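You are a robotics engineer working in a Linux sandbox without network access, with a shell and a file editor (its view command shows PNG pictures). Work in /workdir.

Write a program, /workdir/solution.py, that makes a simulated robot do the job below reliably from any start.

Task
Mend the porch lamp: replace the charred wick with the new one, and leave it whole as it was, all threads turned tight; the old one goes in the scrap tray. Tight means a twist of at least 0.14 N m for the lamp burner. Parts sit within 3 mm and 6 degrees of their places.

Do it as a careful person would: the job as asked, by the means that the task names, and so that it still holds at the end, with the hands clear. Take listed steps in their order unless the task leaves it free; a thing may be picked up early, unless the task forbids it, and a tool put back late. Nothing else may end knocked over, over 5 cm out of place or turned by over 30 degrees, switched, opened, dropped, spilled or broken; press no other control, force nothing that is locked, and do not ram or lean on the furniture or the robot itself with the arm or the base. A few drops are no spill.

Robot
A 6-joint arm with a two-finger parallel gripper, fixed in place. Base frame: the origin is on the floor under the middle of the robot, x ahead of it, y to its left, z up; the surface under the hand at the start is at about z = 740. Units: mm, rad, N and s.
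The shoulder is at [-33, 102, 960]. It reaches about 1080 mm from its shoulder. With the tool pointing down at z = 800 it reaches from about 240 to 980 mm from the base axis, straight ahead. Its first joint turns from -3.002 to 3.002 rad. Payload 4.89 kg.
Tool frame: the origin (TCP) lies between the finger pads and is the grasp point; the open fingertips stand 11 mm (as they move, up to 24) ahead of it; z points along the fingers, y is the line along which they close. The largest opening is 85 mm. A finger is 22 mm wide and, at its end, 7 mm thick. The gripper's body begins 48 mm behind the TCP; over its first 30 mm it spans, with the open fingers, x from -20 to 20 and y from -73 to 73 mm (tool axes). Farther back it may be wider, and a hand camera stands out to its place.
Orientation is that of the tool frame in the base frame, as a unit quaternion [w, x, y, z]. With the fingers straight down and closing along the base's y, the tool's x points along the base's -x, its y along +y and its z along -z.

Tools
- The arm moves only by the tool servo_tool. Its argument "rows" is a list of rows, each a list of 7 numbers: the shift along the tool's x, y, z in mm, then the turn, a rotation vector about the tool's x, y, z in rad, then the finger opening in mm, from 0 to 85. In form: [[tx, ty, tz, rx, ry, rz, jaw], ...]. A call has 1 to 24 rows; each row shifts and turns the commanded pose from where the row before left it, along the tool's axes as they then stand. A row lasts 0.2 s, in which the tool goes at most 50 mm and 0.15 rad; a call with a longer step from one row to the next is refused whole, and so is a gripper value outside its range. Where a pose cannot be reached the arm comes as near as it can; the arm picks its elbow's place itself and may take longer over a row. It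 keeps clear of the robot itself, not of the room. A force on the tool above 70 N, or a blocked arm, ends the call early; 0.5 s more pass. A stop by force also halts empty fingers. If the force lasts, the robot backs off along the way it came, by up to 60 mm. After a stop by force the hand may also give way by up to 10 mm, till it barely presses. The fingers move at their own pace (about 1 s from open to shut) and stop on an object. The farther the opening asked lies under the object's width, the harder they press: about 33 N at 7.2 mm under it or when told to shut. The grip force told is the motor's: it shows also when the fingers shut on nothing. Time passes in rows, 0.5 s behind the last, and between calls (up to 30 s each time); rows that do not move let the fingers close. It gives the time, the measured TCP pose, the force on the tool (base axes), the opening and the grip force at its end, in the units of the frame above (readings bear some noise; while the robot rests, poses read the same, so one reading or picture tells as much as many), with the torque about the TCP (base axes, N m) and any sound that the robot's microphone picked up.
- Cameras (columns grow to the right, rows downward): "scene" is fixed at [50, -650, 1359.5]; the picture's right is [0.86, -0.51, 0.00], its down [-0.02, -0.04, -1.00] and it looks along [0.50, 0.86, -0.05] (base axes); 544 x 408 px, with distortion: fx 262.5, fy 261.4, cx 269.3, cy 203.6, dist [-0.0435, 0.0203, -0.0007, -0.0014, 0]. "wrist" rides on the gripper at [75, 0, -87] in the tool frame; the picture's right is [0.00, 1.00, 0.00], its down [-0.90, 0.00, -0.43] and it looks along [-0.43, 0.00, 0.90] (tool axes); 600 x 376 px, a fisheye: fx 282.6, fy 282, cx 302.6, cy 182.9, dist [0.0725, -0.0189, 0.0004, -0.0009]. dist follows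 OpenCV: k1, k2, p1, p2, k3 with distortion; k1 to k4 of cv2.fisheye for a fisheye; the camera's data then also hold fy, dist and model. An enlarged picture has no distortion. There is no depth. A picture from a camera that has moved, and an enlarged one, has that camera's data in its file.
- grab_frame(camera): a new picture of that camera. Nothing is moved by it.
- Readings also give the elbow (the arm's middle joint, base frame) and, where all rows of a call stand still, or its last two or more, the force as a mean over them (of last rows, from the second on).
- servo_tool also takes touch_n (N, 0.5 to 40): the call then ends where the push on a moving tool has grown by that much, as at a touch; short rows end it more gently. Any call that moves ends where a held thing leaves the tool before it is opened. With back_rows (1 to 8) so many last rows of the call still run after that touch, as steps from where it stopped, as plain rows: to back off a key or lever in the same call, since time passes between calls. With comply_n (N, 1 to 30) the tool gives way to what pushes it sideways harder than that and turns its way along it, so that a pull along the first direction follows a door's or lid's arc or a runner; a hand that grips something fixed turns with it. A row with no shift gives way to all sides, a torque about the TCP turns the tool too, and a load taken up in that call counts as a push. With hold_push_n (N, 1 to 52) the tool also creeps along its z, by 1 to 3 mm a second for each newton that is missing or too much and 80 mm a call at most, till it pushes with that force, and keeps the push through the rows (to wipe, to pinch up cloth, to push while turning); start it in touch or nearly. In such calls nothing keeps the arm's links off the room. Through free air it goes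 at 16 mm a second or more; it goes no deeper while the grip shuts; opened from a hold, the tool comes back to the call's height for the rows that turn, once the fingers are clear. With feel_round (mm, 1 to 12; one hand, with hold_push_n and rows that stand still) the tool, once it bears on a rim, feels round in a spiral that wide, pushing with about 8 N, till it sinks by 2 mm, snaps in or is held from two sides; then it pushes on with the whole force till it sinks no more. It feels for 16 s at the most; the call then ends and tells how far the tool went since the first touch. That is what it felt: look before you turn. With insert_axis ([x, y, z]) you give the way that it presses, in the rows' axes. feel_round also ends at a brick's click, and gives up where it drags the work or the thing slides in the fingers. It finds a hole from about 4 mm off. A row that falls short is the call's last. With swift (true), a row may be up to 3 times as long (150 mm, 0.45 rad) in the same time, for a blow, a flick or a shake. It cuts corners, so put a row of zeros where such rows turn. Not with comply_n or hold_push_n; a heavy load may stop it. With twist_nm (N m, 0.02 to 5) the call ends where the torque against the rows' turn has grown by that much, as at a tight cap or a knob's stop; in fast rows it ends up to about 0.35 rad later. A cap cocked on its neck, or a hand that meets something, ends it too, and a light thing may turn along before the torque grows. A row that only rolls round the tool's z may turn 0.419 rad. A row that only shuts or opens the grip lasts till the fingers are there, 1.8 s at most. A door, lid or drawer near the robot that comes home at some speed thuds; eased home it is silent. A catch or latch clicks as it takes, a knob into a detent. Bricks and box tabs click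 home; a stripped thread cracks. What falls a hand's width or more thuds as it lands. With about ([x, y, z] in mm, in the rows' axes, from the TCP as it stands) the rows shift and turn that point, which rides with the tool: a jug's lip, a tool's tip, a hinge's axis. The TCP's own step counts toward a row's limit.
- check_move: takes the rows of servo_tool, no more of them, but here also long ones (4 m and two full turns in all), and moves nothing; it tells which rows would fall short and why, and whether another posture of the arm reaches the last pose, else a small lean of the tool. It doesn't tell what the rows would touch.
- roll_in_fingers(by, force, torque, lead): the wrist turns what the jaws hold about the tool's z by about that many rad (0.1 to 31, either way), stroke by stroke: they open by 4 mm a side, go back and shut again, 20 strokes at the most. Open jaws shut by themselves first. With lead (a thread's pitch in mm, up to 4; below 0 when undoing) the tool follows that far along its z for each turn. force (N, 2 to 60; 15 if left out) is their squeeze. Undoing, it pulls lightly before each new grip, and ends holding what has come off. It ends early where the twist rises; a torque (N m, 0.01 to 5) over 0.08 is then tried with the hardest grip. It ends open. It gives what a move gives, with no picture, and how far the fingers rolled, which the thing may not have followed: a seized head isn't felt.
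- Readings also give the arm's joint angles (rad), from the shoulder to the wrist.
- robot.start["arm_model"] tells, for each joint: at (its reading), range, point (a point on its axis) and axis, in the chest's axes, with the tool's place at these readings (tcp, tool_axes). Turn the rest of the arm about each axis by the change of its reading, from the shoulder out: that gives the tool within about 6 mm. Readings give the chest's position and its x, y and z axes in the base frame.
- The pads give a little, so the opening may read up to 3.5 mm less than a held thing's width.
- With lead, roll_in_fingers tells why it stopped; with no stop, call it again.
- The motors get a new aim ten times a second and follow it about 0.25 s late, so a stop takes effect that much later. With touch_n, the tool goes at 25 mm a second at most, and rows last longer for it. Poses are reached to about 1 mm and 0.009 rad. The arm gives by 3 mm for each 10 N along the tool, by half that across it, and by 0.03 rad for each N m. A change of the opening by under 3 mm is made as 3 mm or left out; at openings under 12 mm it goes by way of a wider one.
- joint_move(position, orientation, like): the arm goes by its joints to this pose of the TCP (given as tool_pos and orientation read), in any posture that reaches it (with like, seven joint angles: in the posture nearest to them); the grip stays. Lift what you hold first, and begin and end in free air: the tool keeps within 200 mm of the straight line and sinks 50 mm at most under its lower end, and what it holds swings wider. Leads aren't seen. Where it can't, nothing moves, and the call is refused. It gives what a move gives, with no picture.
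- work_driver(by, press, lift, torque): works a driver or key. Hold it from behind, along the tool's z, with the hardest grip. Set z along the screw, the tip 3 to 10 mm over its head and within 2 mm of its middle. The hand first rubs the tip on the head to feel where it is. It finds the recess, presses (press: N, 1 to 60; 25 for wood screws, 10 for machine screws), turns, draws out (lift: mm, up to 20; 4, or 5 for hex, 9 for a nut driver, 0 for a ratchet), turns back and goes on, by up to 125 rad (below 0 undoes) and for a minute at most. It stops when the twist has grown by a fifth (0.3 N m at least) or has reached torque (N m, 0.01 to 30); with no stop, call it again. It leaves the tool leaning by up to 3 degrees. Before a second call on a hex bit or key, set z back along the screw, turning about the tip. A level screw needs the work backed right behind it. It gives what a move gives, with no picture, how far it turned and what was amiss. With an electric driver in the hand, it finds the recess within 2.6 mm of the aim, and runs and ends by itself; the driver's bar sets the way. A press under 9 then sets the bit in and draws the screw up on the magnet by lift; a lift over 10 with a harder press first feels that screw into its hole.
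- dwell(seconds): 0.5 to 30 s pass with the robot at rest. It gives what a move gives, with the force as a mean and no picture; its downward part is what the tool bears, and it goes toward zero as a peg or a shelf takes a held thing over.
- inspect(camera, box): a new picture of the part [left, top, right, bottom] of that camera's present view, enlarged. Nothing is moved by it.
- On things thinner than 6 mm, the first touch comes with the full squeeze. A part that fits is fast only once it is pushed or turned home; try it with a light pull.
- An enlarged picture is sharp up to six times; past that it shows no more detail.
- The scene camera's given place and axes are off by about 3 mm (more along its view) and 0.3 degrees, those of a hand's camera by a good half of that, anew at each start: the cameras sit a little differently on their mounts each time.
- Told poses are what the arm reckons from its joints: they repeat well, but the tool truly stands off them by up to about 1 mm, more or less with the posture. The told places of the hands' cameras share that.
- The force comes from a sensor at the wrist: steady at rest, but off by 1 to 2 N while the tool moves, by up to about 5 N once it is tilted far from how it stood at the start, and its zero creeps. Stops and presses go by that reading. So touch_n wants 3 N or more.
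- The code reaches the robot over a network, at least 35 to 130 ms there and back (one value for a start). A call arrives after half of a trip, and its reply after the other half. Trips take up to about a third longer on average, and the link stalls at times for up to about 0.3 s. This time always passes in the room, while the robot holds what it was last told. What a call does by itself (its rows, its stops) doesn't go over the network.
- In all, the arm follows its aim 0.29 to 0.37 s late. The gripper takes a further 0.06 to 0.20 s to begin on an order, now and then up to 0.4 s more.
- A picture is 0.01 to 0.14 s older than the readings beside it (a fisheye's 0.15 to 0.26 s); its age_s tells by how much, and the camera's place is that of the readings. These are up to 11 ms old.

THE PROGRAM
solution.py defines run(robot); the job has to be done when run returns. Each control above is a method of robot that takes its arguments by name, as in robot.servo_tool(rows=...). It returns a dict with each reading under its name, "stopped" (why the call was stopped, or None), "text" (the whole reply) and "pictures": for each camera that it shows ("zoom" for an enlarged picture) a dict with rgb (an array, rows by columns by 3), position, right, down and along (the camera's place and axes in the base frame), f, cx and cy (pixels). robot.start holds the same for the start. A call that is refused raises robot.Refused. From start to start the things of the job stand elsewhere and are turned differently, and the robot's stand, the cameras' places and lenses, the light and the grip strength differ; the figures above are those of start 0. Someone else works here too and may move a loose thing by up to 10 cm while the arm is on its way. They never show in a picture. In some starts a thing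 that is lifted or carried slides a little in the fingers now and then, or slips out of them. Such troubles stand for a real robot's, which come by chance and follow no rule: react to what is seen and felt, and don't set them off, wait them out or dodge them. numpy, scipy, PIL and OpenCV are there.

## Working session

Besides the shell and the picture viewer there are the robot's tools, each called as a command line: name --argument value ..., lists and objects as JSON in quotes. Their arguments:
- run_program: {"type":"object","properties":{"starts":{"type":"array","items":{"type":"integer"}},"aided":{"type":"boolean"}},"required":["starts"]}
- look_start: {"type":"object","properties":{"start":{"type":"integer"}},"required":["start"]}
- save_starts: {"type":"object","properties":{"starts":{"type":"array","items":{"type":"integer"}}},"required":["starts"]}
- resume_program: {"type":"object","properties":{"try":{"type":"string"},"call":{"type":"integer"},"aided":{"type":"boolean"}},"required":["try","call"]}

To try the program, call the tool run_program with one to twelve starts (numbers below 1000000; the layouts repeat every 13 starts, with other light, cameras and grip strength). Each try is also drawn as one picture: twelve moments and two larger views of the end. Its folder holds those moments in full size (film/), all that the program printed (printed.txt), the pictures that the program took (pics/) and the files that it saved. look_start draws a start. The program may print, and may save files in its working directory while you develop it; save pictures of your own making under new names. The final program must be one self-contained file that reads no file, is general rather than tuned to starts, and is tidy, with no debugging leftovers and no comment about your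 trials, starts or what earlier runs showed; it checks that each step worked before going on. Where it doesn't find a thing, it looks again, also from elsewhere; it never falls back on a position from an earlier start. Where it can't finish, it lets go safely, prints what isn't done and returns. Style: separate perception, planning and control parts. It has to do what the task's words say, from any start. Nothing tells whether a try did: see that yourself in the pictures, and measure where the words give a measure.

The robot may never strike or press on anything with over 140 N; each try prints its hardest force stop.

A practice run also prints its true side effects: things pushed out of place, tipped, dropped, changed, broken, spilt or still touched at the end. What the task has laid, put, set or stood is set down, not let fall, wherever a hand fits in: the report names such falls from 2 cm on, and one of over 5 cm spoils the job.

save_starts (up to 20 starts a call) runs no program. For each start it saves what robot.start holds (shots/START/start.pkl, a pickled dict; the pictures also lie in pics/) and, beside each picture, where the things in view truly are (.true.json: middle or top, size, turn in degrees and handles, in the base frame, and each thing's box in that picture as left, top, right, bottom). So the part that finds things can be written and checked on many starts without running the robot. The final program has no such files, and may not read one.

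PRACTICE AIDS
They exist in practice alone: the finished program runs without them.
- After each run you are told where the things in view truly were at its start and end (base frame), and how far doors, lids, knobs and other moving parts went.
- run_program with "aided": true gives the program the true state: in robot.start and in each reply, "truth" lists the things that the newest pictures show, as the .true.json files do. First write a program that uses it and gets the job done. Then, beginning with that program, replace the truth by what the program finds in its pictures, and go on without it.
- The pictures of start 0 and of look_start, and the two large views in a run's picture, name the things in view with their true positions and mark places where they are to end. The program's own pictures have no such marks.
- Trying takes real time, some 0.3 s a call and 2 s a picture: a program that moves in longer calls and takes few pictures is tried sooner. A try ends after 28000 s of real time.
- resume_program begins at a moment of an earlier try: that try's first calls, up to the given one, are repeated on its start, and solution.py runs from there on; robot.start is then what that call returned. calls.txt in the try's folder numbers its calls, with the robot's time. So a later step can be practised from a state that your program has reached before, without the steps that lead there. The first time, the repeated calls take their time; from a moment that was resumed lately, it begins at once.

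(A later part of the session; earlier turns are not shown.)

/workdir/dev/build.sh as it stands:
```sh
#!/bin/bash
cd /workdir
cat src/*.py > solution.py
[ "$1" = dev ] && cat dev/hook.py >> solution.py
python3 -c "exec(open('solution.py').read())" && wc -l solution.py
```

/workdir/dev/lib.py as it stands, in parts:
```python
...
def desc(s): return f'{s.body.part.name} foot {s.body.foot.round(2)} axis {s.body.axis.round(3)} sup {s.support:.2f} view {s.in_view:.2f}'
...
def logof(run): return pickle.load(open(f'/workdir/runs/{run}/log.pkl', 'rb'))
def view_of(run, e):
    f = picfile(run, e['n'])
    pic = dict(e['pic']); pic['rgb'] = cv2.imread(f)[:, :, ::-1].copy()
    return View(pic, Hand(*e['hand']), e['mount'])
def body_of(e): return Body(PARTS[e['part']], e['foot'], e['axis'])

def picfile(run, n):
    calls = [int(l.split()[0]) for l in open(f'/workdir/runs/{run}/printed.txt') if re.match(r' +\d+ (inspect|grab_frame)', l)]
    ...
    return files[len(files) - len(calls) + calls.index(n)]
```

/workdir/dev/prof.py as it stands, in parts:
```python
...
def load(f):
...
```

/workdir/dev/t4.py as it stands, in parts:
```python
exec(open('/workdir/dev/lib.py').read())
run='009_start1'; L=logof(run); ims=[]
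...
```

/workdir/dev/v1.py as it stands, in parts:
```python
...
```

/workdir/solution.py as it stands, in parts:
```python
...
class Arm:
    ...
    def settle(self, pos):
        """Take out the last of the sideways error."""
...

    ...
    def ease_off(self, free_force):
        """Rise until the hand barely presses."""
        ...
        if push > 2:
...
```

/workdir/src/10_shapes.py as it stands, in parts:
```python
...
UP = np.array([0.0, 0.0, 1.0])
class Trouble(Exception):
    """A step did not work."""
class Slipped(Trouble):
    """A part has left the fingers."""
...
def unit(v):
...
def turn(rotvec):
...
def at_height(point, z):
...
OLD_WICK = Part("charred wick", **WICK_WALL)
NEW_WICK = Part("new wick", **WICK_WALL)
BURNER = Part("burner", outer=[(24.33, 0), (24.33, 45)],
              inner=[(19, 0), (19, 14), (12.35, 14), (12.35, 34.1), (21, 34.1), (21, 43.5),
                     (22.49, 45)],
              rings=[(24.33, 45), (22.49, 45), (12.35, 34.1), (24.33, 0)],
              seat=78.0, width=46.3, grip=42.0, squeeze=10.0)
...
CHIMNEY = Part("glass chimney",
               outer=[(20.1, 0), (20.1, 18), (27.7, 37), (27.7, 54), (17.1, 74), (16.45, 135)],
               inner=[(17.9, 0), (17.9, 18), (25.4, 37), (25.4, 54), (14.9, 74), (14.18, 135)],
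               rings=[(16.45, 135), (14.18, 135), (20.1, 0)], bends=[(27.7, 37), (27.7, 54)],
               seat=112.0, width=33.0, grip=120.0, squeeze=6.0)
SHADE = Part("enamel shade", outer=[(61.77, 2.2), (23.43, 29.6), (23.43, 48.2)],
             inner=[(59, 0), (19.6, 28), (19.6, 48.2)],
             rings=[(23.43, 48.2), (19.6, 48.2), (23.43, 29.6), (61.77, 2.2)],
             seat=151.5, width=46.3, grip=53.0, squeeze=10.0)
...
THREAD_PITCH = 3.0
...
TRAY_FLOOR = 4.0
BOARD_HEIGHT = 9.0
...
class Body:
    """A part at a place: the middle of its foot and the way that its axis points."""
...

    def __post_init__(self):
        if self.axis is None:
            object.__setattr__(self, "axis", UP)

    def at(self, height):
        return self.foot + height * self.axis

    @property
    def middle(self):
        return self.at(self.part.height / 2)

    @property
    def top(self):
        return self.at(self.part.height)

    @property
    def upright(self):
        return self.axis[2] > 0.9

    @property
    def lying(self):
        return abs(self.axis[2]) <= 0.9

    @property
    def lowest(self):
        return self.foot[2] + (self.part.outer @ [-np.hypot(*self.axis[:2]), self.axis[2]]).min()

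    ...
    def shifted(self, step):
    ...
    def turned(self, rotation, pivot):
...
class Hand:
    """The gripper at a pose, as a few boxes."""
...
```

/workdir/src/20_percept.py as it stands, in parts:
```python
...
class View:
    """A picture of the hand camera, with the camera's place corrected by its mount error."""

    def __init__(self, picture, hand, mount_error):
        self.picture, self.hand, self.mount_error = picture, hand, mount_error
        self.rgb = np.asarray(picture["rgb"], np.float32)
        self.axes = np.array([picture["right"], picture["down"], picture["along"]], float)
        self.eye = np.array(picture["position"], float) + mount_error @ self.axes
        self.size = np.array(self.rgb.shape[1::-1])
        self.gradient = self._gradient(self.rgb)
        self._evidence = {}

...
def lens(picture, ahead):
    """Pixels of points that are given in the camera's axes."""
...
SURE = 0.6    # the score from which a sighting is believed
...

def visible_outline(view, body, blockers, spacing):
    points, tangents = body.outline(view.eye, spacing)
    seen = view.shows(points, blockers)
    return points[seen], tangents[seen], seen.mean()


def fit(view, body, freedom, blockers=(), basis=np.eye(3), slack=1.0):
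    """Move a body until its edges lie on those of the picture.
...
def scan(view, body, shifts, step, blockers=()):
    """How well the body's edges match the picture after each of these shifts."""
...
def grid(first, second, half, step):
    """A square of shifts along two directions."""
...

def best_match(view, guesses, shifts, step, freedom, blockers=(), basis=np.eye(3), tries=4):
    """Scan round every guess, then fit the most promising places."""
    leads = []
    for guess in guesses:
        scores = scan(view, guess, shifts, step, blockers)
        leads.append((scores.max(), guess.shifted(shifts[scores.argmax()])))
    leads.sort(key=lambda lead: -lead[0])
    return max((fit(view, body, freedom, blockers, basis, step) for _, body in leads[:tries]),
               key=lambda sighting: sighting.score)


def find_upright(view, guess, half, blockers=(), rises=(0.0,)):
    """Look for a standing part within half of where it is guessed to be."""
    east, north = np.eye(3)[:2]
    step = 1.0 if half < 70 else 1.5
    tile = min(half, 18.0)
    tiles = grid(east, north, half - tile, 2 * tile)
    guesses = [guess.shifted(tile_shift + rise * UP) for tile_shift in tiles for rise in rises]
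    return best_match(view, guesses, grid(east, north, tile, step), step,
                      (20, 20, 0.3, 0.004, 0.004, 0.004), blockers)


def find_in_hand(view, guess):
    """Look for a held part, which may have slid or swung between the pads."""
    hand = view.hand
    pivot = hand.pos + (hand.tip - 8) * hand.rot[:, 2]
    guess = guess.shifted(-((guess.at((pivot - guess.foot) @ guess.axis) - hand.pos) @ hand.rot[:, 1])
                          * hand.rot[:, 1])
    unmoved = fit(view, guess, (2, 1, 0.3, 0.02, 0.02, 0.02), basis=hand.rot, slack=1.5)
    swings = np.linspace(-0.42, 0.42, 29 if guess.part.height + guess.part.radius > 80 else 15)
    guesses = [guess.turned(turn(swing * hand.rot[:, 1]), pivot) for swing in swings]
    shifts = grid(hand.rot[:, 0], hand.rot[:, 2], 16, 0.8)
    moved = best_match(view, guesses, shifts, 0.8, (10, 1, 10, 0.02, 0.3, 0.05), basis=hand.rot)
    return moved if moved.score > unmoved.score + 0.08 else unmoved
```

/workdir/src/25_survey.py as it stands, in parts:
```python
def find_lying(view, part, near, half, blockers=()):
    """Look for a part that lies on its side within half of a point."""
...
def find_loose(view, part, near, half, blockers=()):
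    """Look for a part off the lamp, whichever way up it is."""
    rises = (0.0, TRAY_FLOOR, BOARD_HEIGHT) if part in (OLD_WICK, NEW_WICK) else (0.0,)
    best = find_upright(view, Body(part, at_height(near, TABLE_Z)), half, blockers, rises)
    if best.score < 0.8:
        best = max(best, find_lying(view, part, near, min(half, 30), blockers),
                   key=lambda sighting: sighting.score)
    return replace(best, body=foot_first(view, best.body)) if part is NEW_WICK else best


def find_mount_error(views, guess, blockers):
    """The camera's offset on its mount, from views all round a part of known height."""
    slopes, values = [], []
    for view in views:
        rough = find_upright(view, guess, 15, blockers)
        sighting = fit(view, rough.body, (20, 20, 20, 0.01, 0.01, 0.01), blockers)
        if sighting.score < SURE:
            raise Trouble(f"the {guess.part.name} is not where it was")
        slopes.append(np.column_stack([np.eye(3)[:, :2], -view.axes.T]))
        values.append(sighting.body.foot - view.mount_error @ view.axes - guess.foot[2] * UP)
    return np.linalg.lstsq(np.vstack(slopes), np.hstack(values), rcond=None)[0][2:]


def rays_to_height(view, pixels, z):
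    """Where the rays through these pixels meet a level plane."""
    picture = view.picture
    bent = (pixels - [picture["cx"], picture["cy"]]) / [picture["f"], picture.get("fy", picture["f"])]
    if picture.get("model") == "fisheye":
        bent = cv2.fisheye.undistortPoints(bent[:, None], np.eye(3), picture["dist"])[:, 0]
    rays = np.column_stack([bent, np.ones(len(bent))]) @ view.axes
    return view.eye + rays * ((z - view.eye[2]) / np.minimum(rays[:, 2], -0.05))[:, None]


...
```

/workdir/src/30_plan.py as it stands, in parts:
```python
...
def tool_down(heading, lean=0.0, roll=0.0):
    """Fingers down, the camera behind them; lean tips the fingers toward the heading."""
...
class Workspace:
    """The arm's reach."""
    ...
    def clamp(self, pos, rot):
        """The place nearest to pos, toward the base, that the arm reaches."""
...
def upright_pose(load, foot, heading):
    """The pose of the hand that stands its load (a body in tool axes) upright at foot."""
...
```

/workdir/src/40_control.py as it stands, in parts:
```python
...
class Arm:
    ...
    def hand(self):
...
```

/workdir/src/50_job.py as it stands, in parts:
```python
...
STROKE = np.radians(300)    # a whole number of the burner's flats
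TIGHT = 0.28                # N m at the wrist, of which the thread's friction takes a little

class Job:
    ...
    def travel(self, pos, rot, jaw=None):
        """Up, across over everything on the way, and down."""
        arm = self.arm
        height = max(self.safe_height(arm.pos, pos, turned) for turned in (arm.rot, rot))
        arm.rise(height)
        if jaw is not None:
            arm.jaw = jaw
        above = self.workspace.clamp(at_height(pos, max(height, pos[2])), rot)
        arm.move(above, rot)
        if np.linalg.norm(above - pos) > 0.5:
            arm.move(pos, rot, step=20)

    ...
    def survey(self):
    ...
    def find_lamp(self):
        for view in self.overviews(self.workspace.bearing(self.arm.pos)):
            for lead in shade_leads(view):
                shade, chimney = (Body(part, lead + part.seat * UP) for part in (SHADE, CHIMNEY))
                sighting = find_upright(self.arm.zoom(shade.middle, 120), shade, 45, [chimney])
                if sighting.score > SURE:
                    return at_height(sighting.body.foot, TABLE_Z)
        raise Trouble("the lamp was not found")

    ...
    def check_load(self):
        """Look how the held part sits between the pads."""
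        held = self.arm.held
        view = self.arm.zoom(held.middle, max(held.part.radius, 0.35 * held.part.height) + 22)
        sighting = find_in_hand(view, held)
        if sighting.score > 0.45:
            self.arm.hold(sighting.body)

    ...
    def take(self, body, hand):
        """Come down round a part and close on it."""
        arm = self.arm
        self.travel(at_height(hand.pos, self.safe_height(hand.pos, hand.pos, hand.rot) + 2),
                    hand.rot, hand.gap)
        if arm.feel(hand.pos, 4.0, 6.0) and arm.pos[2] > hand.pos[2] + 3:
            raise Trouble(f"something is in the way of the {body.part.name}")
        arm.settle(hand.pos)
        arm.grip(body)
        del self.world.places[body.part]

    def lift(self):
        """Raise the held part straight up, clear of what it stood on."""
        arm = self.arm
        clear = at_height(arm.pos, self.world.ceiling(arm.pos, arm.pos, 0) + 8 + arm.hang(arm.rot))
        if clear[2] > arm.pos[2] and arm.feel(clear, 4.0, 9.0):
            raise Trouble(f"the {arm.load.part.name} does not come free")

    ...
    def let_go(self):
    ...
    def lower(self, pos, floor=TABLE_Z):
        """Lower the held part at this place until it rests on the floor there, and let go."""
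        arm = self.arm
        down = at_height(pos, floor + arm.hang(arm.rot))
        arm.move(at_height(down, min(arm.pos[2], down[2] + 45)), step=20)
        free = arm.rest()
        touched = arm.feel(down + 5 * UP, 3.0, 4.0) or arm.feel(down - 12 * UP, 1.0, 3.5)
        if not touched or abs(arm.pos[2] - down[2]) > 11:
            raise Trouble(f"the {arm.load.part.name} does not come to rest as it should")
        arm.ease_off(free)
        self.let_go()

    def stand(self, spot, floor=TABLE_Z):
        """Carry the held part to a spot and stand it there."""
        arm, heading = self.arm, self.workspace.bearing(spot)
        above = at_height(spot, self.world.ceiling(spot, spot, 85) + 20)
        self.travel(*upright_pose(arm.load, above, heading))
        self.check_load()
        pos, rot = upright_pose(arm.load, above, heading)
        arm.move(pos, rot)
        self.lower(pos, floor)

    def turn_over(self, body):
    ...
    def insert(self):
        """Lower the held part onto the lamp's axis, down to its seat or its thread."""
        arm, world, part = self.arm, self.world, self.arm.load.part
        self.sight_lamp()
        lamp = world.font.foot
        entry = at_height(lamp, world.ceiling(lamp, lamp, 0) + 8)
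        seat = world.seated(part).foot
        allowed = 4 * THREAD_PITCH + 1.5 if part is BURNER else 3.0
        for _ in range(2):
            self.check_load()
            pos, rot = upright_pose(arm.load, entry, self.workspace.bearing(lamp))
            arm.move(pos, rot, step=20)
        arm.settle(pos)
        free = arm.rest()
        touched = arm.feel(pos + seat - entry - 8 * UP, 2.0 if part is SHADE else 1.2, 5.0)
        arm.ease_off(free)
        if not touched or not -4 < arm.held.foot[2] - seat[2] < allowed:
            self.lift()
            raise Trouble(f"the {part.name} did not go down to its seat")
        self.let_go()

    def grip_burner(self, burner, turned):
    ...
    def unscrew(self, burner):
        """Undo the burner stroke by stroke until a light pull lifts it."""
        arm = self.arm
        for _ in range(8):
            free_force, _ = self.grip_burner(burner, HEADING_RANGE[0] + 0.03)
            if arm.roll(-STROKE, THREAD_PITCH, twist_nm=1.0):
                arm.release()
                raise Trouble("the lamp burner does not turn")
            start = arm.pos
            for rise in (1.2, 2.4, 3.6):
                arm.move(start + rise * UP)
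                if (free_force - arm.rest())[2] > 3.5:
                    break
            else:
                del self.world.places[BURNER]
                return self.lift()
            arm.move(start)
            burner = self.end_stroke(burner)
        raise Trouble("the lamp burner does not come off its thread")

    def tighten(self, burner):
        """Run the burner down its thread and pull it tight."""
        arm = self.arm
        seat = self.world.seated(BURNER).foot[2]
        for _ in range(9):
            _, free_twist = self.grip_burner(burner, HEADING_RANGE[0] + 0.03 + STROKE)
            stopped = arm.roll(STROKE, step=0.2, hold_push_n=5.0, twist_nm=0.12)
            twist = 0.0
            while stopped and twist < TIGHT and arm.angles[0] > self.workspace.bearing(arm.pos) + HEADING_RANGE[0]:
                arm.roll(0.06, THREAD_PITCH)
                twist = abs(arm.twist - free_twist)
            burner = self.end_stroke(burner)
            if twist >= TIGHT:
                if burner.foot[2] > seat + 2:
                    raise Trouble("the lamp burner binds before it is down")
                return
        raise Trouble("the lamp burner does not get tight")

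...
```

View /workdir/pics/a.png

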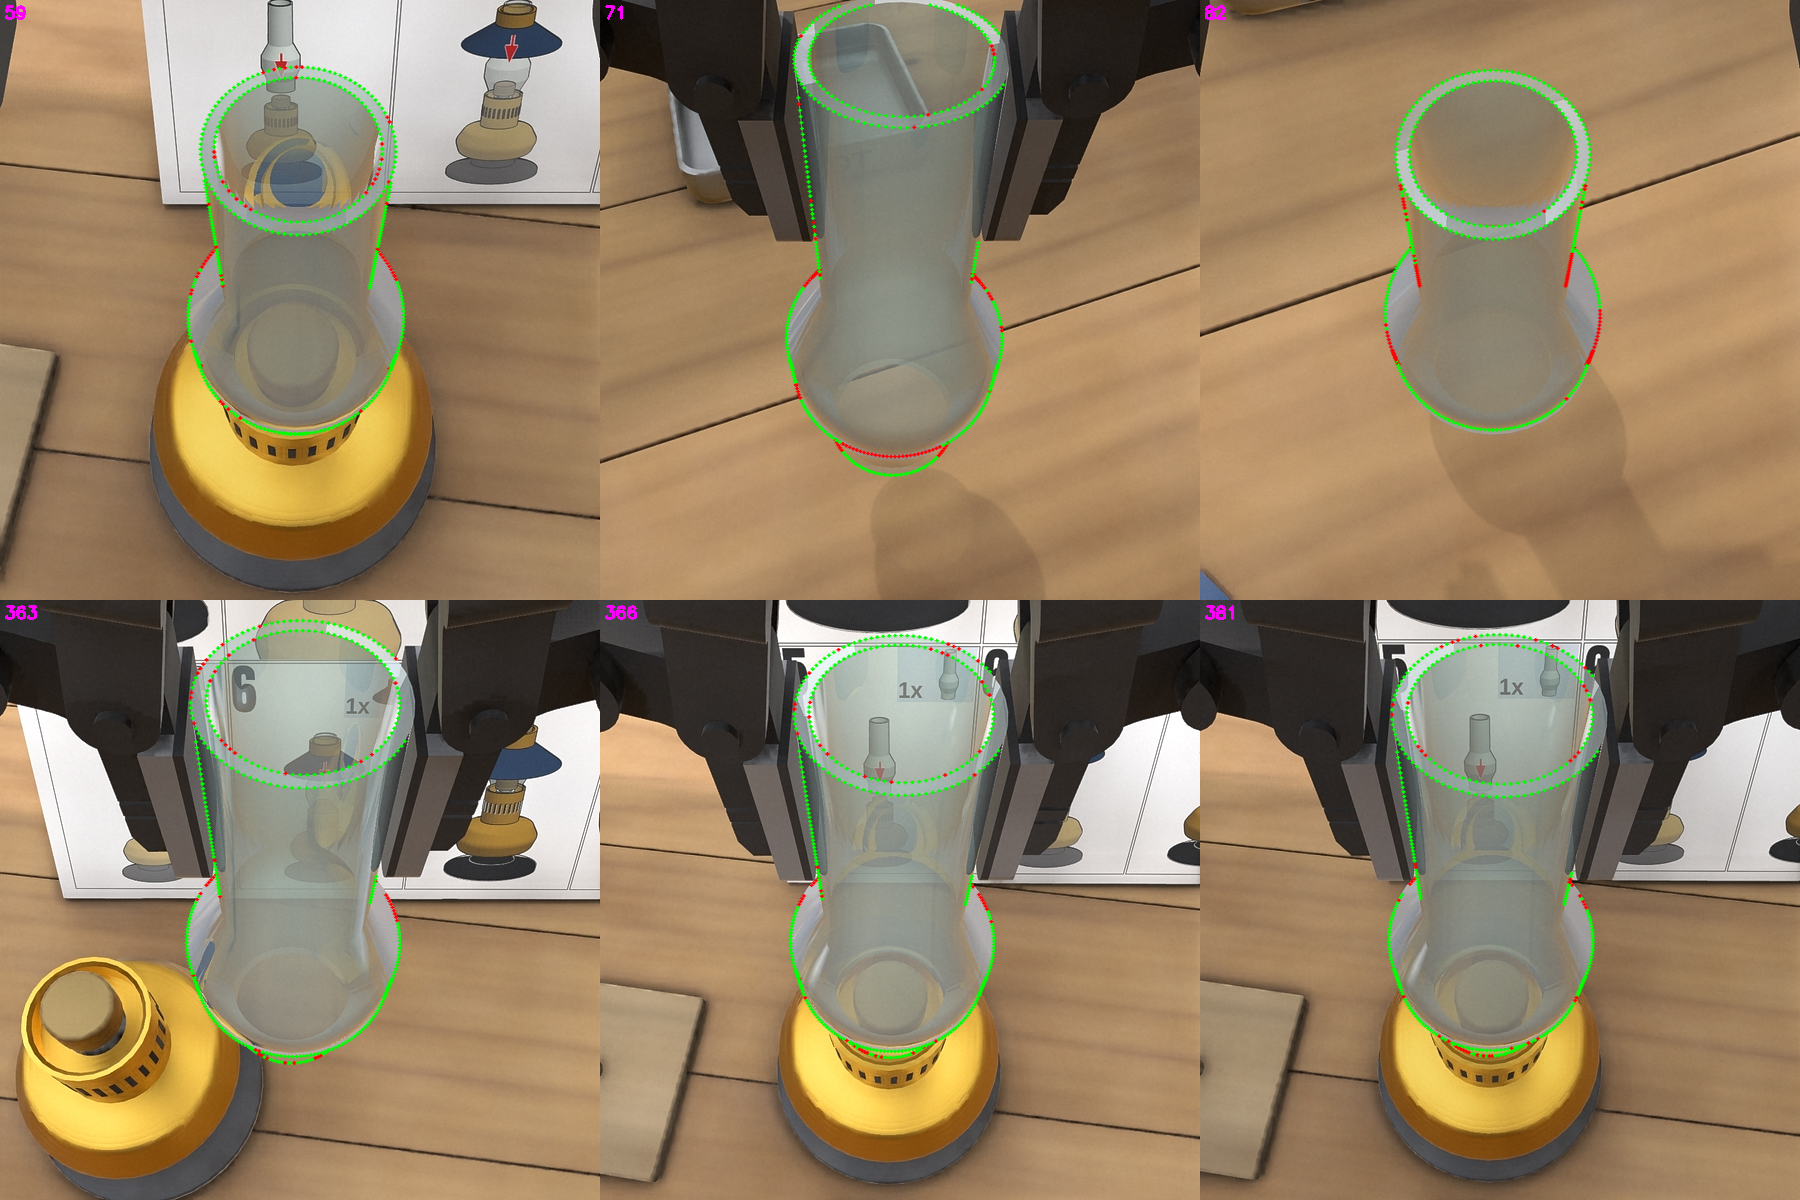

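```bash
cd /workdir; python3 - <<'E'
s=open('src/20_percept.py').read()
s=s.replace('''    """A picture of the hand camera, with the camera's place corrected by its mount error."""
''','''    """A picture of the hand camera. mount_error: the camera's shift and turn, in its own axes."""
''')
s=s.replace('''        self.axes = np.array([picture["right"], picture["down"], picture["along"]], float)
        self.eye = np.array(picture["position"], float) + mount_error @ self.axes
''','''        told_axes = np.array([picture["right"], picture["down"], picture["along"]], float)
        self.axes = turn(-mount_error[3:]) @ told_axes
        self.eye = np.array(picture["position"], float) + mount_error[:3] @ told_axes
''')
old=s[s.index('def best_match('):s.index('def find_upright(')]
new='''def refit(view, body, freedom, blockers=(), basis=np.eye(3), slack=1.0):
    """Fit, and where that comes out poorly, start again a little way off to each side.

    The two edges of a thin wall are easily taken for one another.
    """
    best = fit(view, body, freedom, blockers, basis, slack)
    if 0.3 < best.support < 0.8:
        others = [fit(view, body.shifted(sign * min(spread, 1.5) * way), freedom, blockers, basis, 0.8)
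                  for way, spread in zip(basis.T, freedom) for sign in (-1, 1)]
        best = surest(best, *others)
    return best


def best_match(view, guesses, shifts, step, freedom, blockers=(), basis=np.eye(3), tries=4):
    """Scan round every guess, then fit the most promising places."""
    leads = []
    for guess in guesses:
        scores = scan(view, guess, shifts, step, blockers)
        leads.append((scores.max(), guess.shifted(shifts[scores.argmax()])))
    leads.sort(key=lambda lead: -lead[0])
    return surest(refit(view, leads[0][1], freedom, blockers, basis, step),
                  *(fit(view, body, freedom, blockers, basis, step) for _, body in leads[1:tries]))


'''
s=s.replace(old,new)
s=s.replace('''def visible_outline(''','''def surest(*sightings):
    return max(sightings, key=lambda sighting: sighting.score)


def visible_outline(''')
s=s.replace('''    guess = guess.shifted(-((guess.at((pivot - guess.foot) @ guess.axis) - hand.pos) @ hand.rot[:, 1])
                          * hand.rot[:, 1])
    unmoved = fit(view, guess, (2, 1, 0.3, 0.02, 0.02, 0.02), basis=hand.rot, slack=1.5)
''','''    off_centre = (guess.at((pivot - guess.foot) @ guess.axis) - hand.pos) @ hand.rot[:, 1]
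    guess = guess.shifted(-off_centre * hand.rot[:, 1])
    unmoved = refit(view, guess, (2, 1, 0.3, 0.02, 0.02, 0.02), basis=hand.rot)
''')
open('src/20_percept.py','w').write(s)
s=open('src/25_survey.py').read()
old=s[s.index('def find_mount_error('):s.index('def rays_to_height(')]
new='''def find_mount_error(views, bodies):
    """How the camera sits on its mount, from views all round parts that stand at known heights."""
    slopes, values = [], []
    for view in views:
        for index, body in enumerate(bodies):
            blockers = [other for other in bodies if other is not body]
            sighting = best_match(view, [body.shifted(rise * UP) for rise in (-4, -2, 0, 2, 4)],
                                  grid(*np.eye(3)[:2], 12, 1.0), 1.0, (20, 20, 20, 0.01, 0.01, 0.01),
                                  blockers)
            if sighting.score < SURE:
                raise Trouble(f"the {body.part.name} is not where it was")
            point = sighting.body.top
            slope = np.zeros((3, 6 + 2 * len(bodies)))
            slope[:, :6] = -np.vstack([view.axes, np.cross(view.axes, point - view.eye)]).T
            slope[:2, 6 + 2 * index:8 + 2 * index] = np.eye(2)
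            weight = np.array([1 / 0.15, 1 / 0.15, 1 / 0.5])
            slopes.append(slope * weight[:, None])
            values.append((point - body.top[2] * UP) * weight)
    slopes.append(np.eye(6, 6 + 2 * len(bodies)) / np.repeat([3.0, 0.004], 3)[:, None])
    values.append(np.zeros(6))
    correction = np.linalg.lstsq(np.vstack(slopes), np.hstack(values), rcond=None)[0][:6]
    return views[0].mount_error + correction


'''
s=s.replace(old,new)
s=s.replace('''        best = max(best, find_lying(view, part, near, min(half, 30), blockers),
                   key=lambda sighting: sighting.score)''','''        best = surest(best, find_lying(view, part, near, min(half, 30), blockers))''')
open('src/25_survey.py','w').write(s)
s=open('dev/lib.py').read()
s=s.replace("return View(pic, Hand(*e['hand']), e['mount'])","return View(pic, Hand(*e['hand']), np.r_[e['mount'], 0, 0, 0][:6] if mount is None else mount)").replace("def view_of(run, e):","def view_of(run, e, mount=None):")
s=s.replace('''    f = picfile(run, e['n'])''','''    f = picfile(run, e['n'])''')
open('dev/lib.py','w').write(s)
E
cat > dev/t5.py <<'E'
exec(open('/workdir/dev/lib.py').read())
np.set_printoptions(precision=3,suppress=True,linewidth=200)
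run='009_start1'; L=logof(run)
cal=[dict(e,n=n) for e,n in zip(L[2:5],(11,14,18))]
views=[view_of(run,e,np.zeros(6)) for e in cal]
F=np.array([579,669,740.]); B=[Body(p,F+p.seat*UP) for p in (SHADE,CHIMNEY)]
_b=best_match
def best_match(*a,**k):
    s=_b(*a,**k); print(desc(s),s.body.top); return s
m=find_mount_error(views,B); print(m); best_match=_b
for e in L:
    v=view_of(run,e,m); h=v.hand; tr=[t for t in e['truth'] if t['name'].endswith(e['part'])]
    if e['fn']=='find_in_hand':
        g=body_of(e)
        if e['part']=='glass chimney' and e['n']>100: g=Body(CHIMNEY,h.pos+120.3*h.rot[:,2],-h.rot[:,2])
        t=time.time(); s=find_in_hand(v,g); print(e['n'],e['part'],round(s.support,2),'foot',(s.body.foot-h.pos)@h.rot,'top',(s.body.top-h.pos)@h.rot,s.body.middle-tr[0]['centre'],round(time.time()-t,1))
    elif e['n']>30 and e['n']<362:
        s=find_upright(v,body_of(e),10); print(e['n'],'   ',desc(s),s.body.middle-tr[0]['centre'])
E
python3 dev/t5.py
cat > dev/t6.py <<'E'
exec(open('/workdir/dev/lib.py').read())
np.set_printoptions(precision=3,suppress=True,linewidth=200)
for s in range(12):
    D=pickle.load(open(f'runs/008_start{s}/survey.pkl','rb'))
    T={t['name']:t for d in D for t in d[4]}; F=at_height(T['lamp font']['centre'],740)
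    B=[Body(p,F+p.seat*UP) for p in (SHADE,CHIMNEY)]
    m=find_mount_error([View(d[3],Hand(d[1],d[2],85),np.zeros(6)) for d in D[2:5]],B)
    n,p,R,pic,_=D[5]; W=np.array(T['new wick']['centre']); r=find_loose(View(pic,Hand(p,R,85),m),NEW_WICK,W,18)
    print(s,m[:3],m[3:]*1000,desc(r),r.body.middle-W)
E
python3 dev/t6.py
```

```text
enamel shade foot [579.46 666.25 893.98] axis [-0.001  0.003  1.   ] sup 0.93 view 0.77 [579.408 666.371 942.177]
glass chimney foot [578.75 665.11 854.9 ] axis [0.003 0.009 1.   ] sup 0.87 view 0.60 [579.19  666.266 989.893]
enamel shade foot [582.04 670.1  893.98] axis [-0.002 -0.001  1.   ] sup 0.93 view 0.77 [581.937 670.052 942.183]
glass chimney foot [583.13 669.47 854.84] axis [-0.008  0.003  1.   ] sup 0.91 view 0.60 [582.072 669.904 989.835]
enamel shade foot [576.53 670.33 894.17] axis [0.002 0.    1.   ] sup 0.92 view 0.78 [576.642 670.345 942.371]
glass chimney foot [575.57 671.64 855.22] axis [ 0.007 -0.007  1.   ] sup 0.92 view 0.63 [576.569 670.644 990.216]
[1.405 1.51  3.496 0.003 0.001 0.001]
32     enamel shade foot [579.03 669.32 891.54] axis [0.002 0.004 1.   ] sup 0.81 view 1.00 [ 1.072 -0.593 -0.362]
43 enamel shade 0.89 foot [ 0.966 -1.118 53.985] top [-1.533 -0.854  5.85 ] [ 1.847 -0.285  0.238] 0.6
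55     enamel shade foot [529.74 346.75 740.03] axis [0.003 0.004 1.   ] sup 0.97 view 1.00 [ 1.806 -0.151  0.125]
59     glass chimney foot [579.57 668.18 852.4 ] axis [0.003 0.006 1.   ] sup 0.90 view 1.00 [ 0.785 -1.411 -0.097]
71 glass chimney 0.81 foot [ 16.548  -0.114 121.215] top [ -3.978  -1.153 -12.211] [ 1.135 -1.082 -0.217] 1.0
82     glass chimney foot [680.69 287.76 739.73] axis [-0.005 -0.001  1.   ] sup 0.82 view 1.00 [ 1.384 -0.334  0.231]
85     flame spreader foot [579.57 669.46 837.38] axis [-0.  0.  1.] sup 0.92 view 1.00 [ 1.558 -0.534 -0.621]
96 flame spreader 0.97 foot [-1.032  0.05  51.769] top [-0.493 -1.395 11.798] [ 1.471  0.3   -1.185] 0.2
108     flame spreader foot [508.49 506.32 739.21] axis [-0.003 -0.001  1.   ] sup 0.96 view 1.00 [ 1.431 -0.71  -0.791]
112     burner foot [579.26 669.39 818.04] axis [0.001 0.003 1.   ] sup 0.88 view 1.00 [ 1.284 -0.537 -0.455]
170 burner 0.96 foot [-0.58  -1.049 42.824] top [-0.806 -1.178 -2.175] [ 1.775 -0.184 -0.109] 0.5
182     burner foot [659.03 446.74 739.76] axis [0.001 0.003 1.   ] sup 0.97 view 1.00 [ 1.059 -0.188  0.259]
186     charred wick foot [579.47 669.33 818.55] axis [0.    0.001 1.   ] sup 0.86 view 1.00 [ 1.475 -0.643  0.455]
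197 charred wick 0.95 foot [ 0.068 -0.807 41.763] top [-0.164 -0.67  -0.036] [ 1.464 -0.151  0.034] 0.1
209     charred wick foot [852.95 419.99 744.48] axis [0.002 0.002 1.   ] sup 0.99 view 1.00 [ 0.983 -0.972  0.383]
214     new wick foot [413.91 736.76 749.61] axis [0.001 0.004 1.   ] sup 0.98 view 1.00 [ 0.92  -0.163  0.507]
222     font foot [579.5  668.91 740.11] axis [0.001 0.002 1.   ] sup 0.94 view 1.00 [ 1.552 -0.949  0.105]
224 new wick 0.8 foot [ 0.304 -0.8   42.709] top [ 0.007 -1.118  0.911] [ 0.761 -0.31   0.493] 0.2
227 new wick 0.81 foot [ 0.327 -0.893 42.56 ] top [ 0.067 -1.23   0.762] [ 1.616 -0.306 -0.257] 0.2
238     new wick foot [580.2  668.92 818.59] axis [-0.001  0.002  1.   ] sup 0.86 view 1.00 [ 1.183 -1.026  0.487]
242     burner foot [659.09 446.56 739.81] axis [0.002 0.003 1.   ] sup 0.97 view 1.00 [ 1.134 -0.365  0.309]
250     font foot [579.48 668.73 740.12] axis [0.001 0.002 1.   ] sup 0.66 view 1.00 [ 1.563 -1.157  0.122]
252 burner 0.95 foot [ 0.459 -1.152 42.914] top [ 0.188 -1.024 -2.085] [ 1.206 -0.613 -0.42 ] 0.4
255 burner 0.94 foot [ 0.808 -1.094 42.913] top [ 0.527 -0.915 -2.086] [ 0.829 -0.034 -0.02 ] 0.4
265     burner foot [579.5  669.11 827.  ] axis [0.001 0.005 1.   ] sup 0.92 view 1.00 [ 1.525 -0.783 -0.502]
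308     flame spreader foot [508.55 506.16 739.09] axis [-0.002 -0.001  1.   ] sup 0.96 view 1.00 [ 1.511 -0.867 -0.911]
316     burner foot [579.72 668.92 818.24] axis [0.001 0.003 1.   ] sup 0.90 view 0.95 [ 1.737 -1.011 -0.262]
318 flame spreader 0.95 foot [-0.791  0.27  51.855] top [-0.498 -1.306 11.887] [ 1.376  0.149 -1.271] 0.2
321 flame spreader 0.94 foot [-0.368 -0.128 51.952] top [-0.152 -1.722 11.985] [ 1.823 -0.327 -1.31 ] 0.2
331     burner foot [579.7  668.89 818.24] axis [0.002 0.003 1.   ] sup 0.91 view 0.97 [ 1.75  -1.047 -0.26 ]
333 flame spreader 0.88 foot [-0.523 -0.719 52.068] top [-0.102 -1.263 12.074] [ 1.81   0.171 -1.21 ] 0.1
336 flame spreader 0.89 foot [-0.276 -0.945 52.272] top [ 0.109 -1.493 12.278] [ 1.4    0.059 -0.959] 0.2
350     flame spreader foot [580.37 669.24 837.25] axis [-0.002 -0.001  1.   ] sup 0.93 view 1.00 [ 1.33   0.208 -0.746]
353     glass chimney foot [679.17 286.8  739.98] axis [0.005 0.003 1.   ] sup 0.94 view 1.00 [ 0.517 -0.967  0.477]
361     burner foot [579.46 668.36 818.5 ] axis [0.002 0.003 1.   ] sup 0.87 view 1.00 [ 1.505 -1.574  0.002]
363 glass chimney 0.86 foot [  1.005  -0.107 120.262] top [  0.363  -1.769 -14.726] [ 0.7   -1.189 -0.359] 1.2
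366 glass chimney 0.88 foot [  1.059   0.077 120.351] top [  0.49   -1.535 -14.638] [ 1.131 -1.171 -0.449] 1.2
378 glass chimney 0.87 foot [  0.497  -0.295 120.358] top [  1.039  -1.852 -14.632] [ 0.987 -1.573 -0.256] 1.2
381 glass chimney 0.88 foot [  0.123   0.073 120.526] top [  0.648  -1.424 -14.465] [ 0.588 -0.519 -0.617] 1.2
393 glass chimney 0.89 foot [  0.225  -0.203 120.494] top [  0.689  -1.606 -14.497] [ 0.627 -1.014  0.219] 1.2
396 glass chimney 0.88 foot [  0.418   0.14  120.321] top [  0.886  -1.304 -14.67 ] [ 1.259 -0.763 -0.096] 0.9
410 glass chimney 0.85 foot [ -1.142  -0.095 120.289] top [  1.362  -1.047 -14.685] [ 0.99  -0.237 -0.211] 0.9
413 glass chimney 0.88 foot [ -1.168  -0.036 120.286] top [  1.288  -1.387 -14.685] [ 1.308 -0.321  0.511] 1.3
428 glass chimney 0.55 foot [ -1.093  -1.781 120.032] top [  1.157   0.996 -14.921] [ 0.858 -0.397 -0.261] 1.3
431 glass chimney 0.88 foot [ -1.412  -0.242 120.83 ] top [  1.119  -1.471 -14.141] [ 0.465 -0.536 -0.266] 1.3
446 glass chimney 0.86 foot [ -1.444  -0.507 120.164] top [  1.27   -1.521 -14.805] [ 1.519 -1.336 -0.189] 1.2
449 glass chimney 0.87 foot [ -1.274  -0.38  120.159] top [  1.452  -1.432 -14.809] [ 1.326 -1.208 -0.073] 1.2
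461 glass chimney 0.86 foot [ -1.473  -0.028 120.226] top [  1.345  -1.163 -14.74 ] [ 1.381 -0.928  0.376] 1.2
464 glass chimney 0.56 foot [ -0.365  -0.664 120.123] top [ -0.356  -1.04  -14.877] [ 1.255 -0.773  0.346] 1.2
477 glass chimney 0.57 foot [ -0.244  -0.629 119.897] top [ -0.213  -1.115 -15.102] [ 1.399 -0.779  0.08 ] 1.2
480 glass chimney 0.88 foot [ -1.577  -0.594 120.301] top [  1.244  -1.436 -14.667] [ 0.891 -1.494  0.364] 1.3
496 glass chimney 0.85 foot [ -1.369  -0.31  120.267] top [  1.228  -1.334 -14.704] [ 0.517 -0.551  0.301] 1.4
499 glass chimney 0.88 foot [ -1.424  -0.201 120.358] top [  1.235  -1.276 -14.611] [ 0.539 -1.118  0.216] 1.5
0 [2.579 1.031 0.365] [4.242 0.648 0.042] new wick foot [392.42 818.66 750.59] axis [0.7   0.714 0.001] sup 0.82 view 1.00 [ 0.057 -1.419 -0.376]
1 [1.386 1.279 3.48 ] [3.121 1.518 0.501] new wick foot [413.82 736.27 749.05] axis [0.001 0.001 1.   ] sup 0.96 view 1.00 [ 0.828 -0.707 -0.052]
2 [-2.214 -0.119  3.472] [ 0.075 -1.192 -0.158] new wick foot [320.53 853.12 743.85] axis [-0.001 -0.001  1.   ] sup 0.98 view 1.00 [ 1.513 -2.902  3.754]
3 [-0.998  0.3    5.708] [ 2.979 -2.078 -0.897] new wick foot [385.15 733.01 740.01] axis [0.001 0.    1.   ] sup 0.93 view 1.00 [-0.836  1.013 -0.086]
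4 [-1.946 -0.521 -2.342] [3.222 0.534 0.637] new wick foot [406.23 797.29 750.61] axis [0.539 0.842 0.002] sup 0.79 view 1.00 [-0.501  0.895 -0.341]
5 [2.058 0.697 0.049] [ 4.387  0.487 -0.088] new wick foot [463.56 734.01 749.01] axis [0.    0.001 1.   ] sup 0.95 view 1.00 [ 1.566 -1.98  -0.089]
6 [ 1.377  1.054 -1.038] [1.463 2.256 0.877] new wick foot [339.72 807.05 749.05] axis [0.    0.001 1.   ] sup 0.99 view 1.00 [-1.273 -0.932 -0.052]
7 [ 0.276 -0.771  0.158] [ 4.614 -0.496 -0.333] new wick foot [374.74 847.47 749.03] axis [ 0.001 -0.     1.   ] sup 0.94 view 1.00 [ 1.755  0.465 -0.066]
8 [ 0.311 -0.359  0.089] [ 2.811 -0.257 -0.013] new wick foot [530.37 757.41 740.04] axis [-0. -0.  1.] sup 0.90 view 1.00 [ 1.368 -0.596 -0.062]
9 [-0.623  1.515  0.21 ] [3.07  0.975 0.614] new wick foot [500.1  766.1  749.05] axis [0.    0.001 1.   ] sup 0.96 view 1.00 [ 2.096  0.107 -0.055]
10 [-0.596 -0.689  3.505] [ 1.452 -1.339 -0.484] new wick foot [417.69 809.62 749.03] axis [ 0. -0.  1.] sup 0.91 view 1.00 [ 0.698 -1.392 -0.067]
11 [ 0.678 -0.478 -1.882] [ 4.749  0.004 -0.09 ] new wick foot [344.64 657.79 749.04] axis [-0.001  0.001  1.   ] sup 0.97 view 1.00 [-1.376 -3.177 -0.058]
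```

```bash
cd /workdir; python3 - <<'E'
s=open('src/20_percept.py').read()
s=s.replace('''    """A picture of the hand camera. mount_error: the camera's shift and turn, in its own axes."""
''','''    """A picture of the hand camera, with the camera's place corrected by its mount error."""
''')
s=s.replace('''        told_axes = np.array([picture["right"], picture["down"], picture["along"]], float)
        self.axes = turn(-mount_error[3:]) @ told_axes
        self.eye = np.array(picture["position"], float) + mount_error[:3] @ told_axes
''','''        self.axes = np.array([picture["right"], picture["down"], picture["along"]], float)
        self.eye = np.array(picture["position"], float) + mount_error @ self.axes
''')
s=s.replace('''    pivot = hand.pos + (hand.tip - 8) * hand.rot[:, 2]
    off_centre = (guess.at((pivot - guess.foot) @ guess.axis) - hand.pos) @ hand.rot[:, 1]
    guess = guess.shifted(-off_centre * hand.rot[:, 1])
''','')
s=s.replace("guess.turned(turn(swing * hand.rot[:, 1]), pivot)","guess.turned(turn(swing * hand.rot[:, 1]), hand.pinch)")
s=s.replace('''    swings = np.linspace(-0.42''','''    if unmoved.score > 0.85:
        return unmoved
    swings = np.linspace(-0.42''')
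open('src/20_percept.py','w').write(s)
s=open('src/10_shapes.py').read()
s=s.replace('''    @property
    def lowest(self):
        return self.pos[2]''','''    @property
    def pinch(self):
        """The middle of the pads' hold."""
        return self.pos + (self.tip - 10) * self.rot[:, 2]

    def off_centre(self, body):
        """How far a held body seems to be from the middle of the jaws."""
        return (body.at((self.pinch - body.foot) @ body.axis) - self.pos) @ self.rot[:, 1]

    @property
    def lowest(self):
        return self.pos[2]''')
open('src/10_shapes.py','w').write(s)
s=open('src/25_survey.py').read()
old=s[s.index('def find_mount_error('):s.index('def rays_to_height(')]
new='''def find_mount_error(views, body, blockers):
    """The camera's shift on its mount, from views all round a part at a known height."""
    slopes, values = [], []
    for view in views:
        sighting = best_match(view, [body.shifted(rise * UP) for rise in range(-6, 7, 2)],
                              grid(*np.eye(3)[:2], 14, 1.0), 1.0, (20, 20, 20, 0.01, 0.01, 0.01), blockers)
        if sighting.score < SURE:
            raise Trouble(f"the {body.part.name} is not where it was")
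        slopes.append(np.column_stack([np.eye(3)[:, :2], -view.axes.T]))
        values.append(sighting.body.top - view.mount_error @ view.axes - body.top[2] * UP)
    return np.linalg.lstsq(np.vstack(slopes), np.hstack(values), rcond=None)[0][2:]


'''
s=s.replace(old,new)
s=s.replace('''    rises = (0.0, TRAY_FLOOR, BOARD_HEIGHT) if part in (OLD_WICK, NEW_WICK) else (0.0,)
''','''    rises = {OLD_WICK: (0.0, TRAY_FLOOR), NEW_WICK: (0.0, BOARD_HEIGHT)}.get(part, (0.0,))
''')
open('src/25_survey.py','w').write(s)
s=open('dev/lib.py').read()
s=s.replace("np.r_[e['mount'], 0, 0, 0][:6] if","e['mount'] if")
open('dev/lib.py','w').write(s)
E
cat > src/40_control.py <<'E'

# ======================================================================================
# Control: the arm, the jaws and the hand camera
# ======================================================================================

STILL = [0.0] * 6


class Arm:
    """Moves the hand in base coordinates and keeps track of what it holds.

    Rows count from the commanded pose, which a load parts from the measured one; so both are kept.
    """

    def __init__(self, robot):
        self.robot = robot
        self.workspace = Workspace(robot.start)
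        self.jaw = 85.0
        self.load = None                  # the held body, in tool axes
        self.mount_error = np.zeros(3)
        self._read(robot.start)
        self.aim_pos, self.aim_rot = self.pos, self.rot
        self._lens = picture = robot.start["pictures"]["wrist"]
        self._camera_axes = np.array([picture[way] for way in ("right", "down", "along")]) @ self.rot

    def _read(self, reply):
        self.pos = np.array(reply["tool_pos"], float)
        self.rot = Rotation.from_quat(np.roll(reply["orientation"], -1)).as_matrix()
        self.gap = float(reply["finger_gap"])
        self.force = np.array(reply.get("mean force", reply["wrist_force"]), float)
        self.twist = float(reply["moment"][2])

    @property
    def hand(self):
        return Hand(self.pos, self.rot, self.gap)

    @property
    def angles(self):
        return self.workspace.angles(self.aim_pos, self.aim_rot)

    @property
    def held(self):
        return Body(self.load.part, self.pos + self.rot @ self.load.foot, self.rot @ self.load.axis)

    def hold(self, body):
        self.load = Body(body.part, (body.foot - self.pos) @ self.rot, body.axis @ self.rot)

    def hang(self, rot=None):
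        """How far the fingers or their load reach below the TCP with the hand turned so."""
        rot = self.rot if rot is None else rot
        lows = [Hand(np.zeros(3), rot, min(self.gap, self.jaw)).lowest]
        if self.load:
            lows.append(self.load.turned(rot, np.zeros(3)).lowest)
        return -min(lows)

    def _servo(self, rows, **options):
        """Run rows; tells why they were stopped, if they were."""
        for first in range(0, len(rows), 24):
            batch = np.array(rows[first:first + 24], float)
            reply = self.robot.servo_tool(rows=[[*row, self.jaw] for row in batch.tolist()], **options)
            self._read(reply)
            for row in batch:
                self.aim_pos = self.aim_pos + self.aim_rot @ row[:3]
                self.aim_rot = self.aim_rot @ turn(row[3:])
            if reply["stopped"] or "hold_push_n" in options:
                self.aim_pos, self.aim_rot = self.pos, self.rot
            if self.load and self.gap < self.jaw + 2:
                lost, self.load = self.held, None
                raise Slipped(lost)
            if reply["stopped"]:
                return reply["stopped"]
        return None

    def _rows(self, pos, rot, step):
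        start, end = self.angles, self.workspace.angles(pos, rot)
        way = pos - self.aim_pos
        count = int(max(np.linalg.norm(way) / step, np.linalg.norm(end - start) / 0.13)) + 1
        rots = [tool_down(*angles) for angles in np.linspace(start, end, count + 1)]
        return [[*(way / count @ before), *Rotation.from_matrix(before.T @ after).as_rotvec()]
                for before, after in zip(rots, rots[1:])]

    def move(self, pos, rot=None, step=35.0):
        """Go straight through free air."""
        rot = self.aim_rot if rot is None else rot
        for _ in range(2):
            stopped = self._servo(self._rows(pos, rot, step) + [STILL])
            miss = np.linalg.norm(pos - self.pos)
            if stopped:
                raise Trouble(f"the hand was stopped on its way: {stopped}")
            share = 0.3 if miss < 1.2 else 1.0
            self.aim_pos = pos + share * (self.pos - pos)
            self.aim_rot = rot @ turn(share * Rotation.from_matrix(rot.T @ self.rot).as_rotvec())
            if miss < 1.2:
                return
        if miss > 6:
            raise Trouble("a place is out of reach")

    def rise(self, z):
        if z > self.aim_pos[2] + 1:
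            self.move(self.workspace.clamp(at_height(self.aim_pos, z), self.aim_rot), step=20)

    def strain(self, shift):
        """Shift the aim whether or not the hand can follow; tells the force."""
        self._servo([[*(shift @ self.aim_rot), 0.0, 0.0, 0.0], STILL, STILL, STILL])
        return self.force

    def feel(self, pos, step, force):
        """Go straight, slowly, until something is touched; tells whether it was."""
        start, rot = self.aim_pos, self.aim_rot
        touched = self._servo(self._rows(pos, rot, step), touch_n=force) is not None
        if touched:
            way = unit(pos - start)
            self.aim_pos, self.aim_rot = start + way * (way @ (self.pos - start)), rot
        return touched

    def feel_round(self, width):
        """Press down lightly and feel round for the way in."""
        self._servo([STILL] * 3, hold_push_n=8.0, feel_round=width, insert_axis=(-UP @ self.rot).tolist())

    def rest(self):
        """Stand still, for a steady reading of the force."""
        self._servo([STILL] * 3)
        return self.force

    def set_jaw(self, opening):
        self.load, self.jaw = None, float(np.clip(opening, 0, 85))
        self._servo([STILL] * 2)

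    def grip(self, body):
        part = body.part
        self.set_jaw(part.width - part.squeeze)
        if not -3 < self.gap - part.width < 4:
            self.set_jaw(part.width + 22)
            raise Trouble(f"the jaws did not close on the {part.name}")
        self.hold(body)

    def release(self):
        self.set_jaw(self.load.part.width + 18)

    def roll(self, angle, lead=0.0, step=0.3, **options):
        """Turn about the tool's axis and advance by lead for each turn; tells of a stop."""
        count = int(abs(angle) / step) + 1
        row = [0.0, 0.0, lead * angle / (2 * np.pi * count), 0.0, 0.0, angle / count]
        return self._servo([row] * count, **options) is not None

    def look(self):
        self.rest()
        picture = self.robot.grab_frame(camera="wrist")["pictures"]["wrist"]
        return View(picture, self.hand, self.mount_error)

    def zoom(self, point, radius):
        """An enlarged picture of what lies within radius of a point."""
        self.rest()
        axes = self._camera_axes @ self.rot.T
        ahead = axes @ (point - self.pos - self.rot @ Hand.CAMERA) - self.mount_error
        size = np.array(self._lens["rgb"].shape[1::-1])
        half = np.clip(self._lens["f"] * np.arctan2(radius, np.linalg.norm(ahead)), 45, 165)
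        centre = np.clip(lens(self._lens, ahead), half, size - half)
        box = [int(edge) for edge in (*(centre - half), *(centre + half))]
        picture = self.robot.inspect(camera="wrist", box=box)["pictures"]["zoom"]
        return View(picture, self.hand, self.mount_error)
E
python3 - <<'E'
s=open('/workdir/src/50_job.py').read()
def rep(a,b):
    global s
    assert a in s, a
    s=s.replace(a,b)
rep("TIGHT = 0.28 ","TIGHT = 0.24 ")
rep("arm.hang(arm.rot)","arm.hang()")
rep('''        if sighting.score > 0.45:
''','''        if sighting.score > SURE:
''')
rep('''        arm.settle(hand.pos)
        arm.grip(body)
''','''        arm.grip(body)
''')
rep('''        arm.settle(hand.pos)
''','')
rep('''        arm.settle(pos)
        free = arm.rest()
        touched = arm.feel(pos + seat - entry - 8 * UP, 2.0 if part is SHADE else 1.2, 5.0)
        arm.ease_off(free)
        if not touched or not -4 < arm.held.foot[2] - seat[2] < allowed:
            self.lift()
            raise Trouble(f"the {part.name} did not go down to its seat")
        self.let_go()
''','''        bottom = pos[2] + seat[2] - entry[2] - 8
        for _ in range(3):
            touched = arm.feel(at_height(arm.aim_pos, bottom), 2.0 if part is SHADE else 1.2, 5.0)
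            if not touched:
                break
            if -4 < arm.held.foot[2] - seat[2] < allowed:
                return self.let_go()
            arm.feel_round(2.5)
        self.lift()
        raise Trouble(f"the {part.name} did not go down to its seat")
''')
rep("else 3.0\n","else 2.5\n")
rep('''        down = at_height(pos, floor + arm.hang())
        arm.move(at_height(down, min(arm.pos[2], down[2] + 45)), step=20)
        free = arm.rest()
''','''        down = at_height(pos, floor + arm.hang())
        if arm.pos[2] > down[2] + 55:
            arm.move(down + 45 * UP, step=20)
''')
rep('''        arm.ease_off(free)
''','')
rep('''        self.check_load()
        pos, rot = upright_pose(arm.load, above, heading)
''','''        self.check_load()
        bias = arm.hand.off_centre(arm.held)    # the jaws centre what they hold, so this is the camera's
        arm.mount_error = arm.mount_error - [0.7 * bias, 0.0, 0.0]
        pos, rot = upright_pose(arm.load, above, heading)
''')
rep('''            start = arm.pos
            for rise in (1.2, 2.4, 3.6):
                arm.move(start + rise * UP)
                if (free_force - arm.rest())[2] > 3.5:
                    break
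            else:
                del self.world.places[BURNER]
                return self.lift()
            arm.move(start)
''','''            start = arm.aim_pos
            if all((free_force - arm.strain(1.2 * UP))[2] < 3.5 for _ in range(4)):
                del self.world.places[BURNER]
                return self.lift()
            arm.strain(start - arm.aim_pos)
''')
rep("arm.roll(0.06, THREAD_PITCH)","arm.roll(0.05, THREAD_PITCH)")
rep("stopped = arm.roll(STROKE, step=0.2,","stopped = arm.roll(STROKE, step=0.22,")
rep("for turned in (arm.rot, rot))","for turned in (arm.aim_rot, rot))")
open('/workdir/src/50_job.py','w').write(s)
E
dev/build.sh dev
```

```text
1405 solution.py
```

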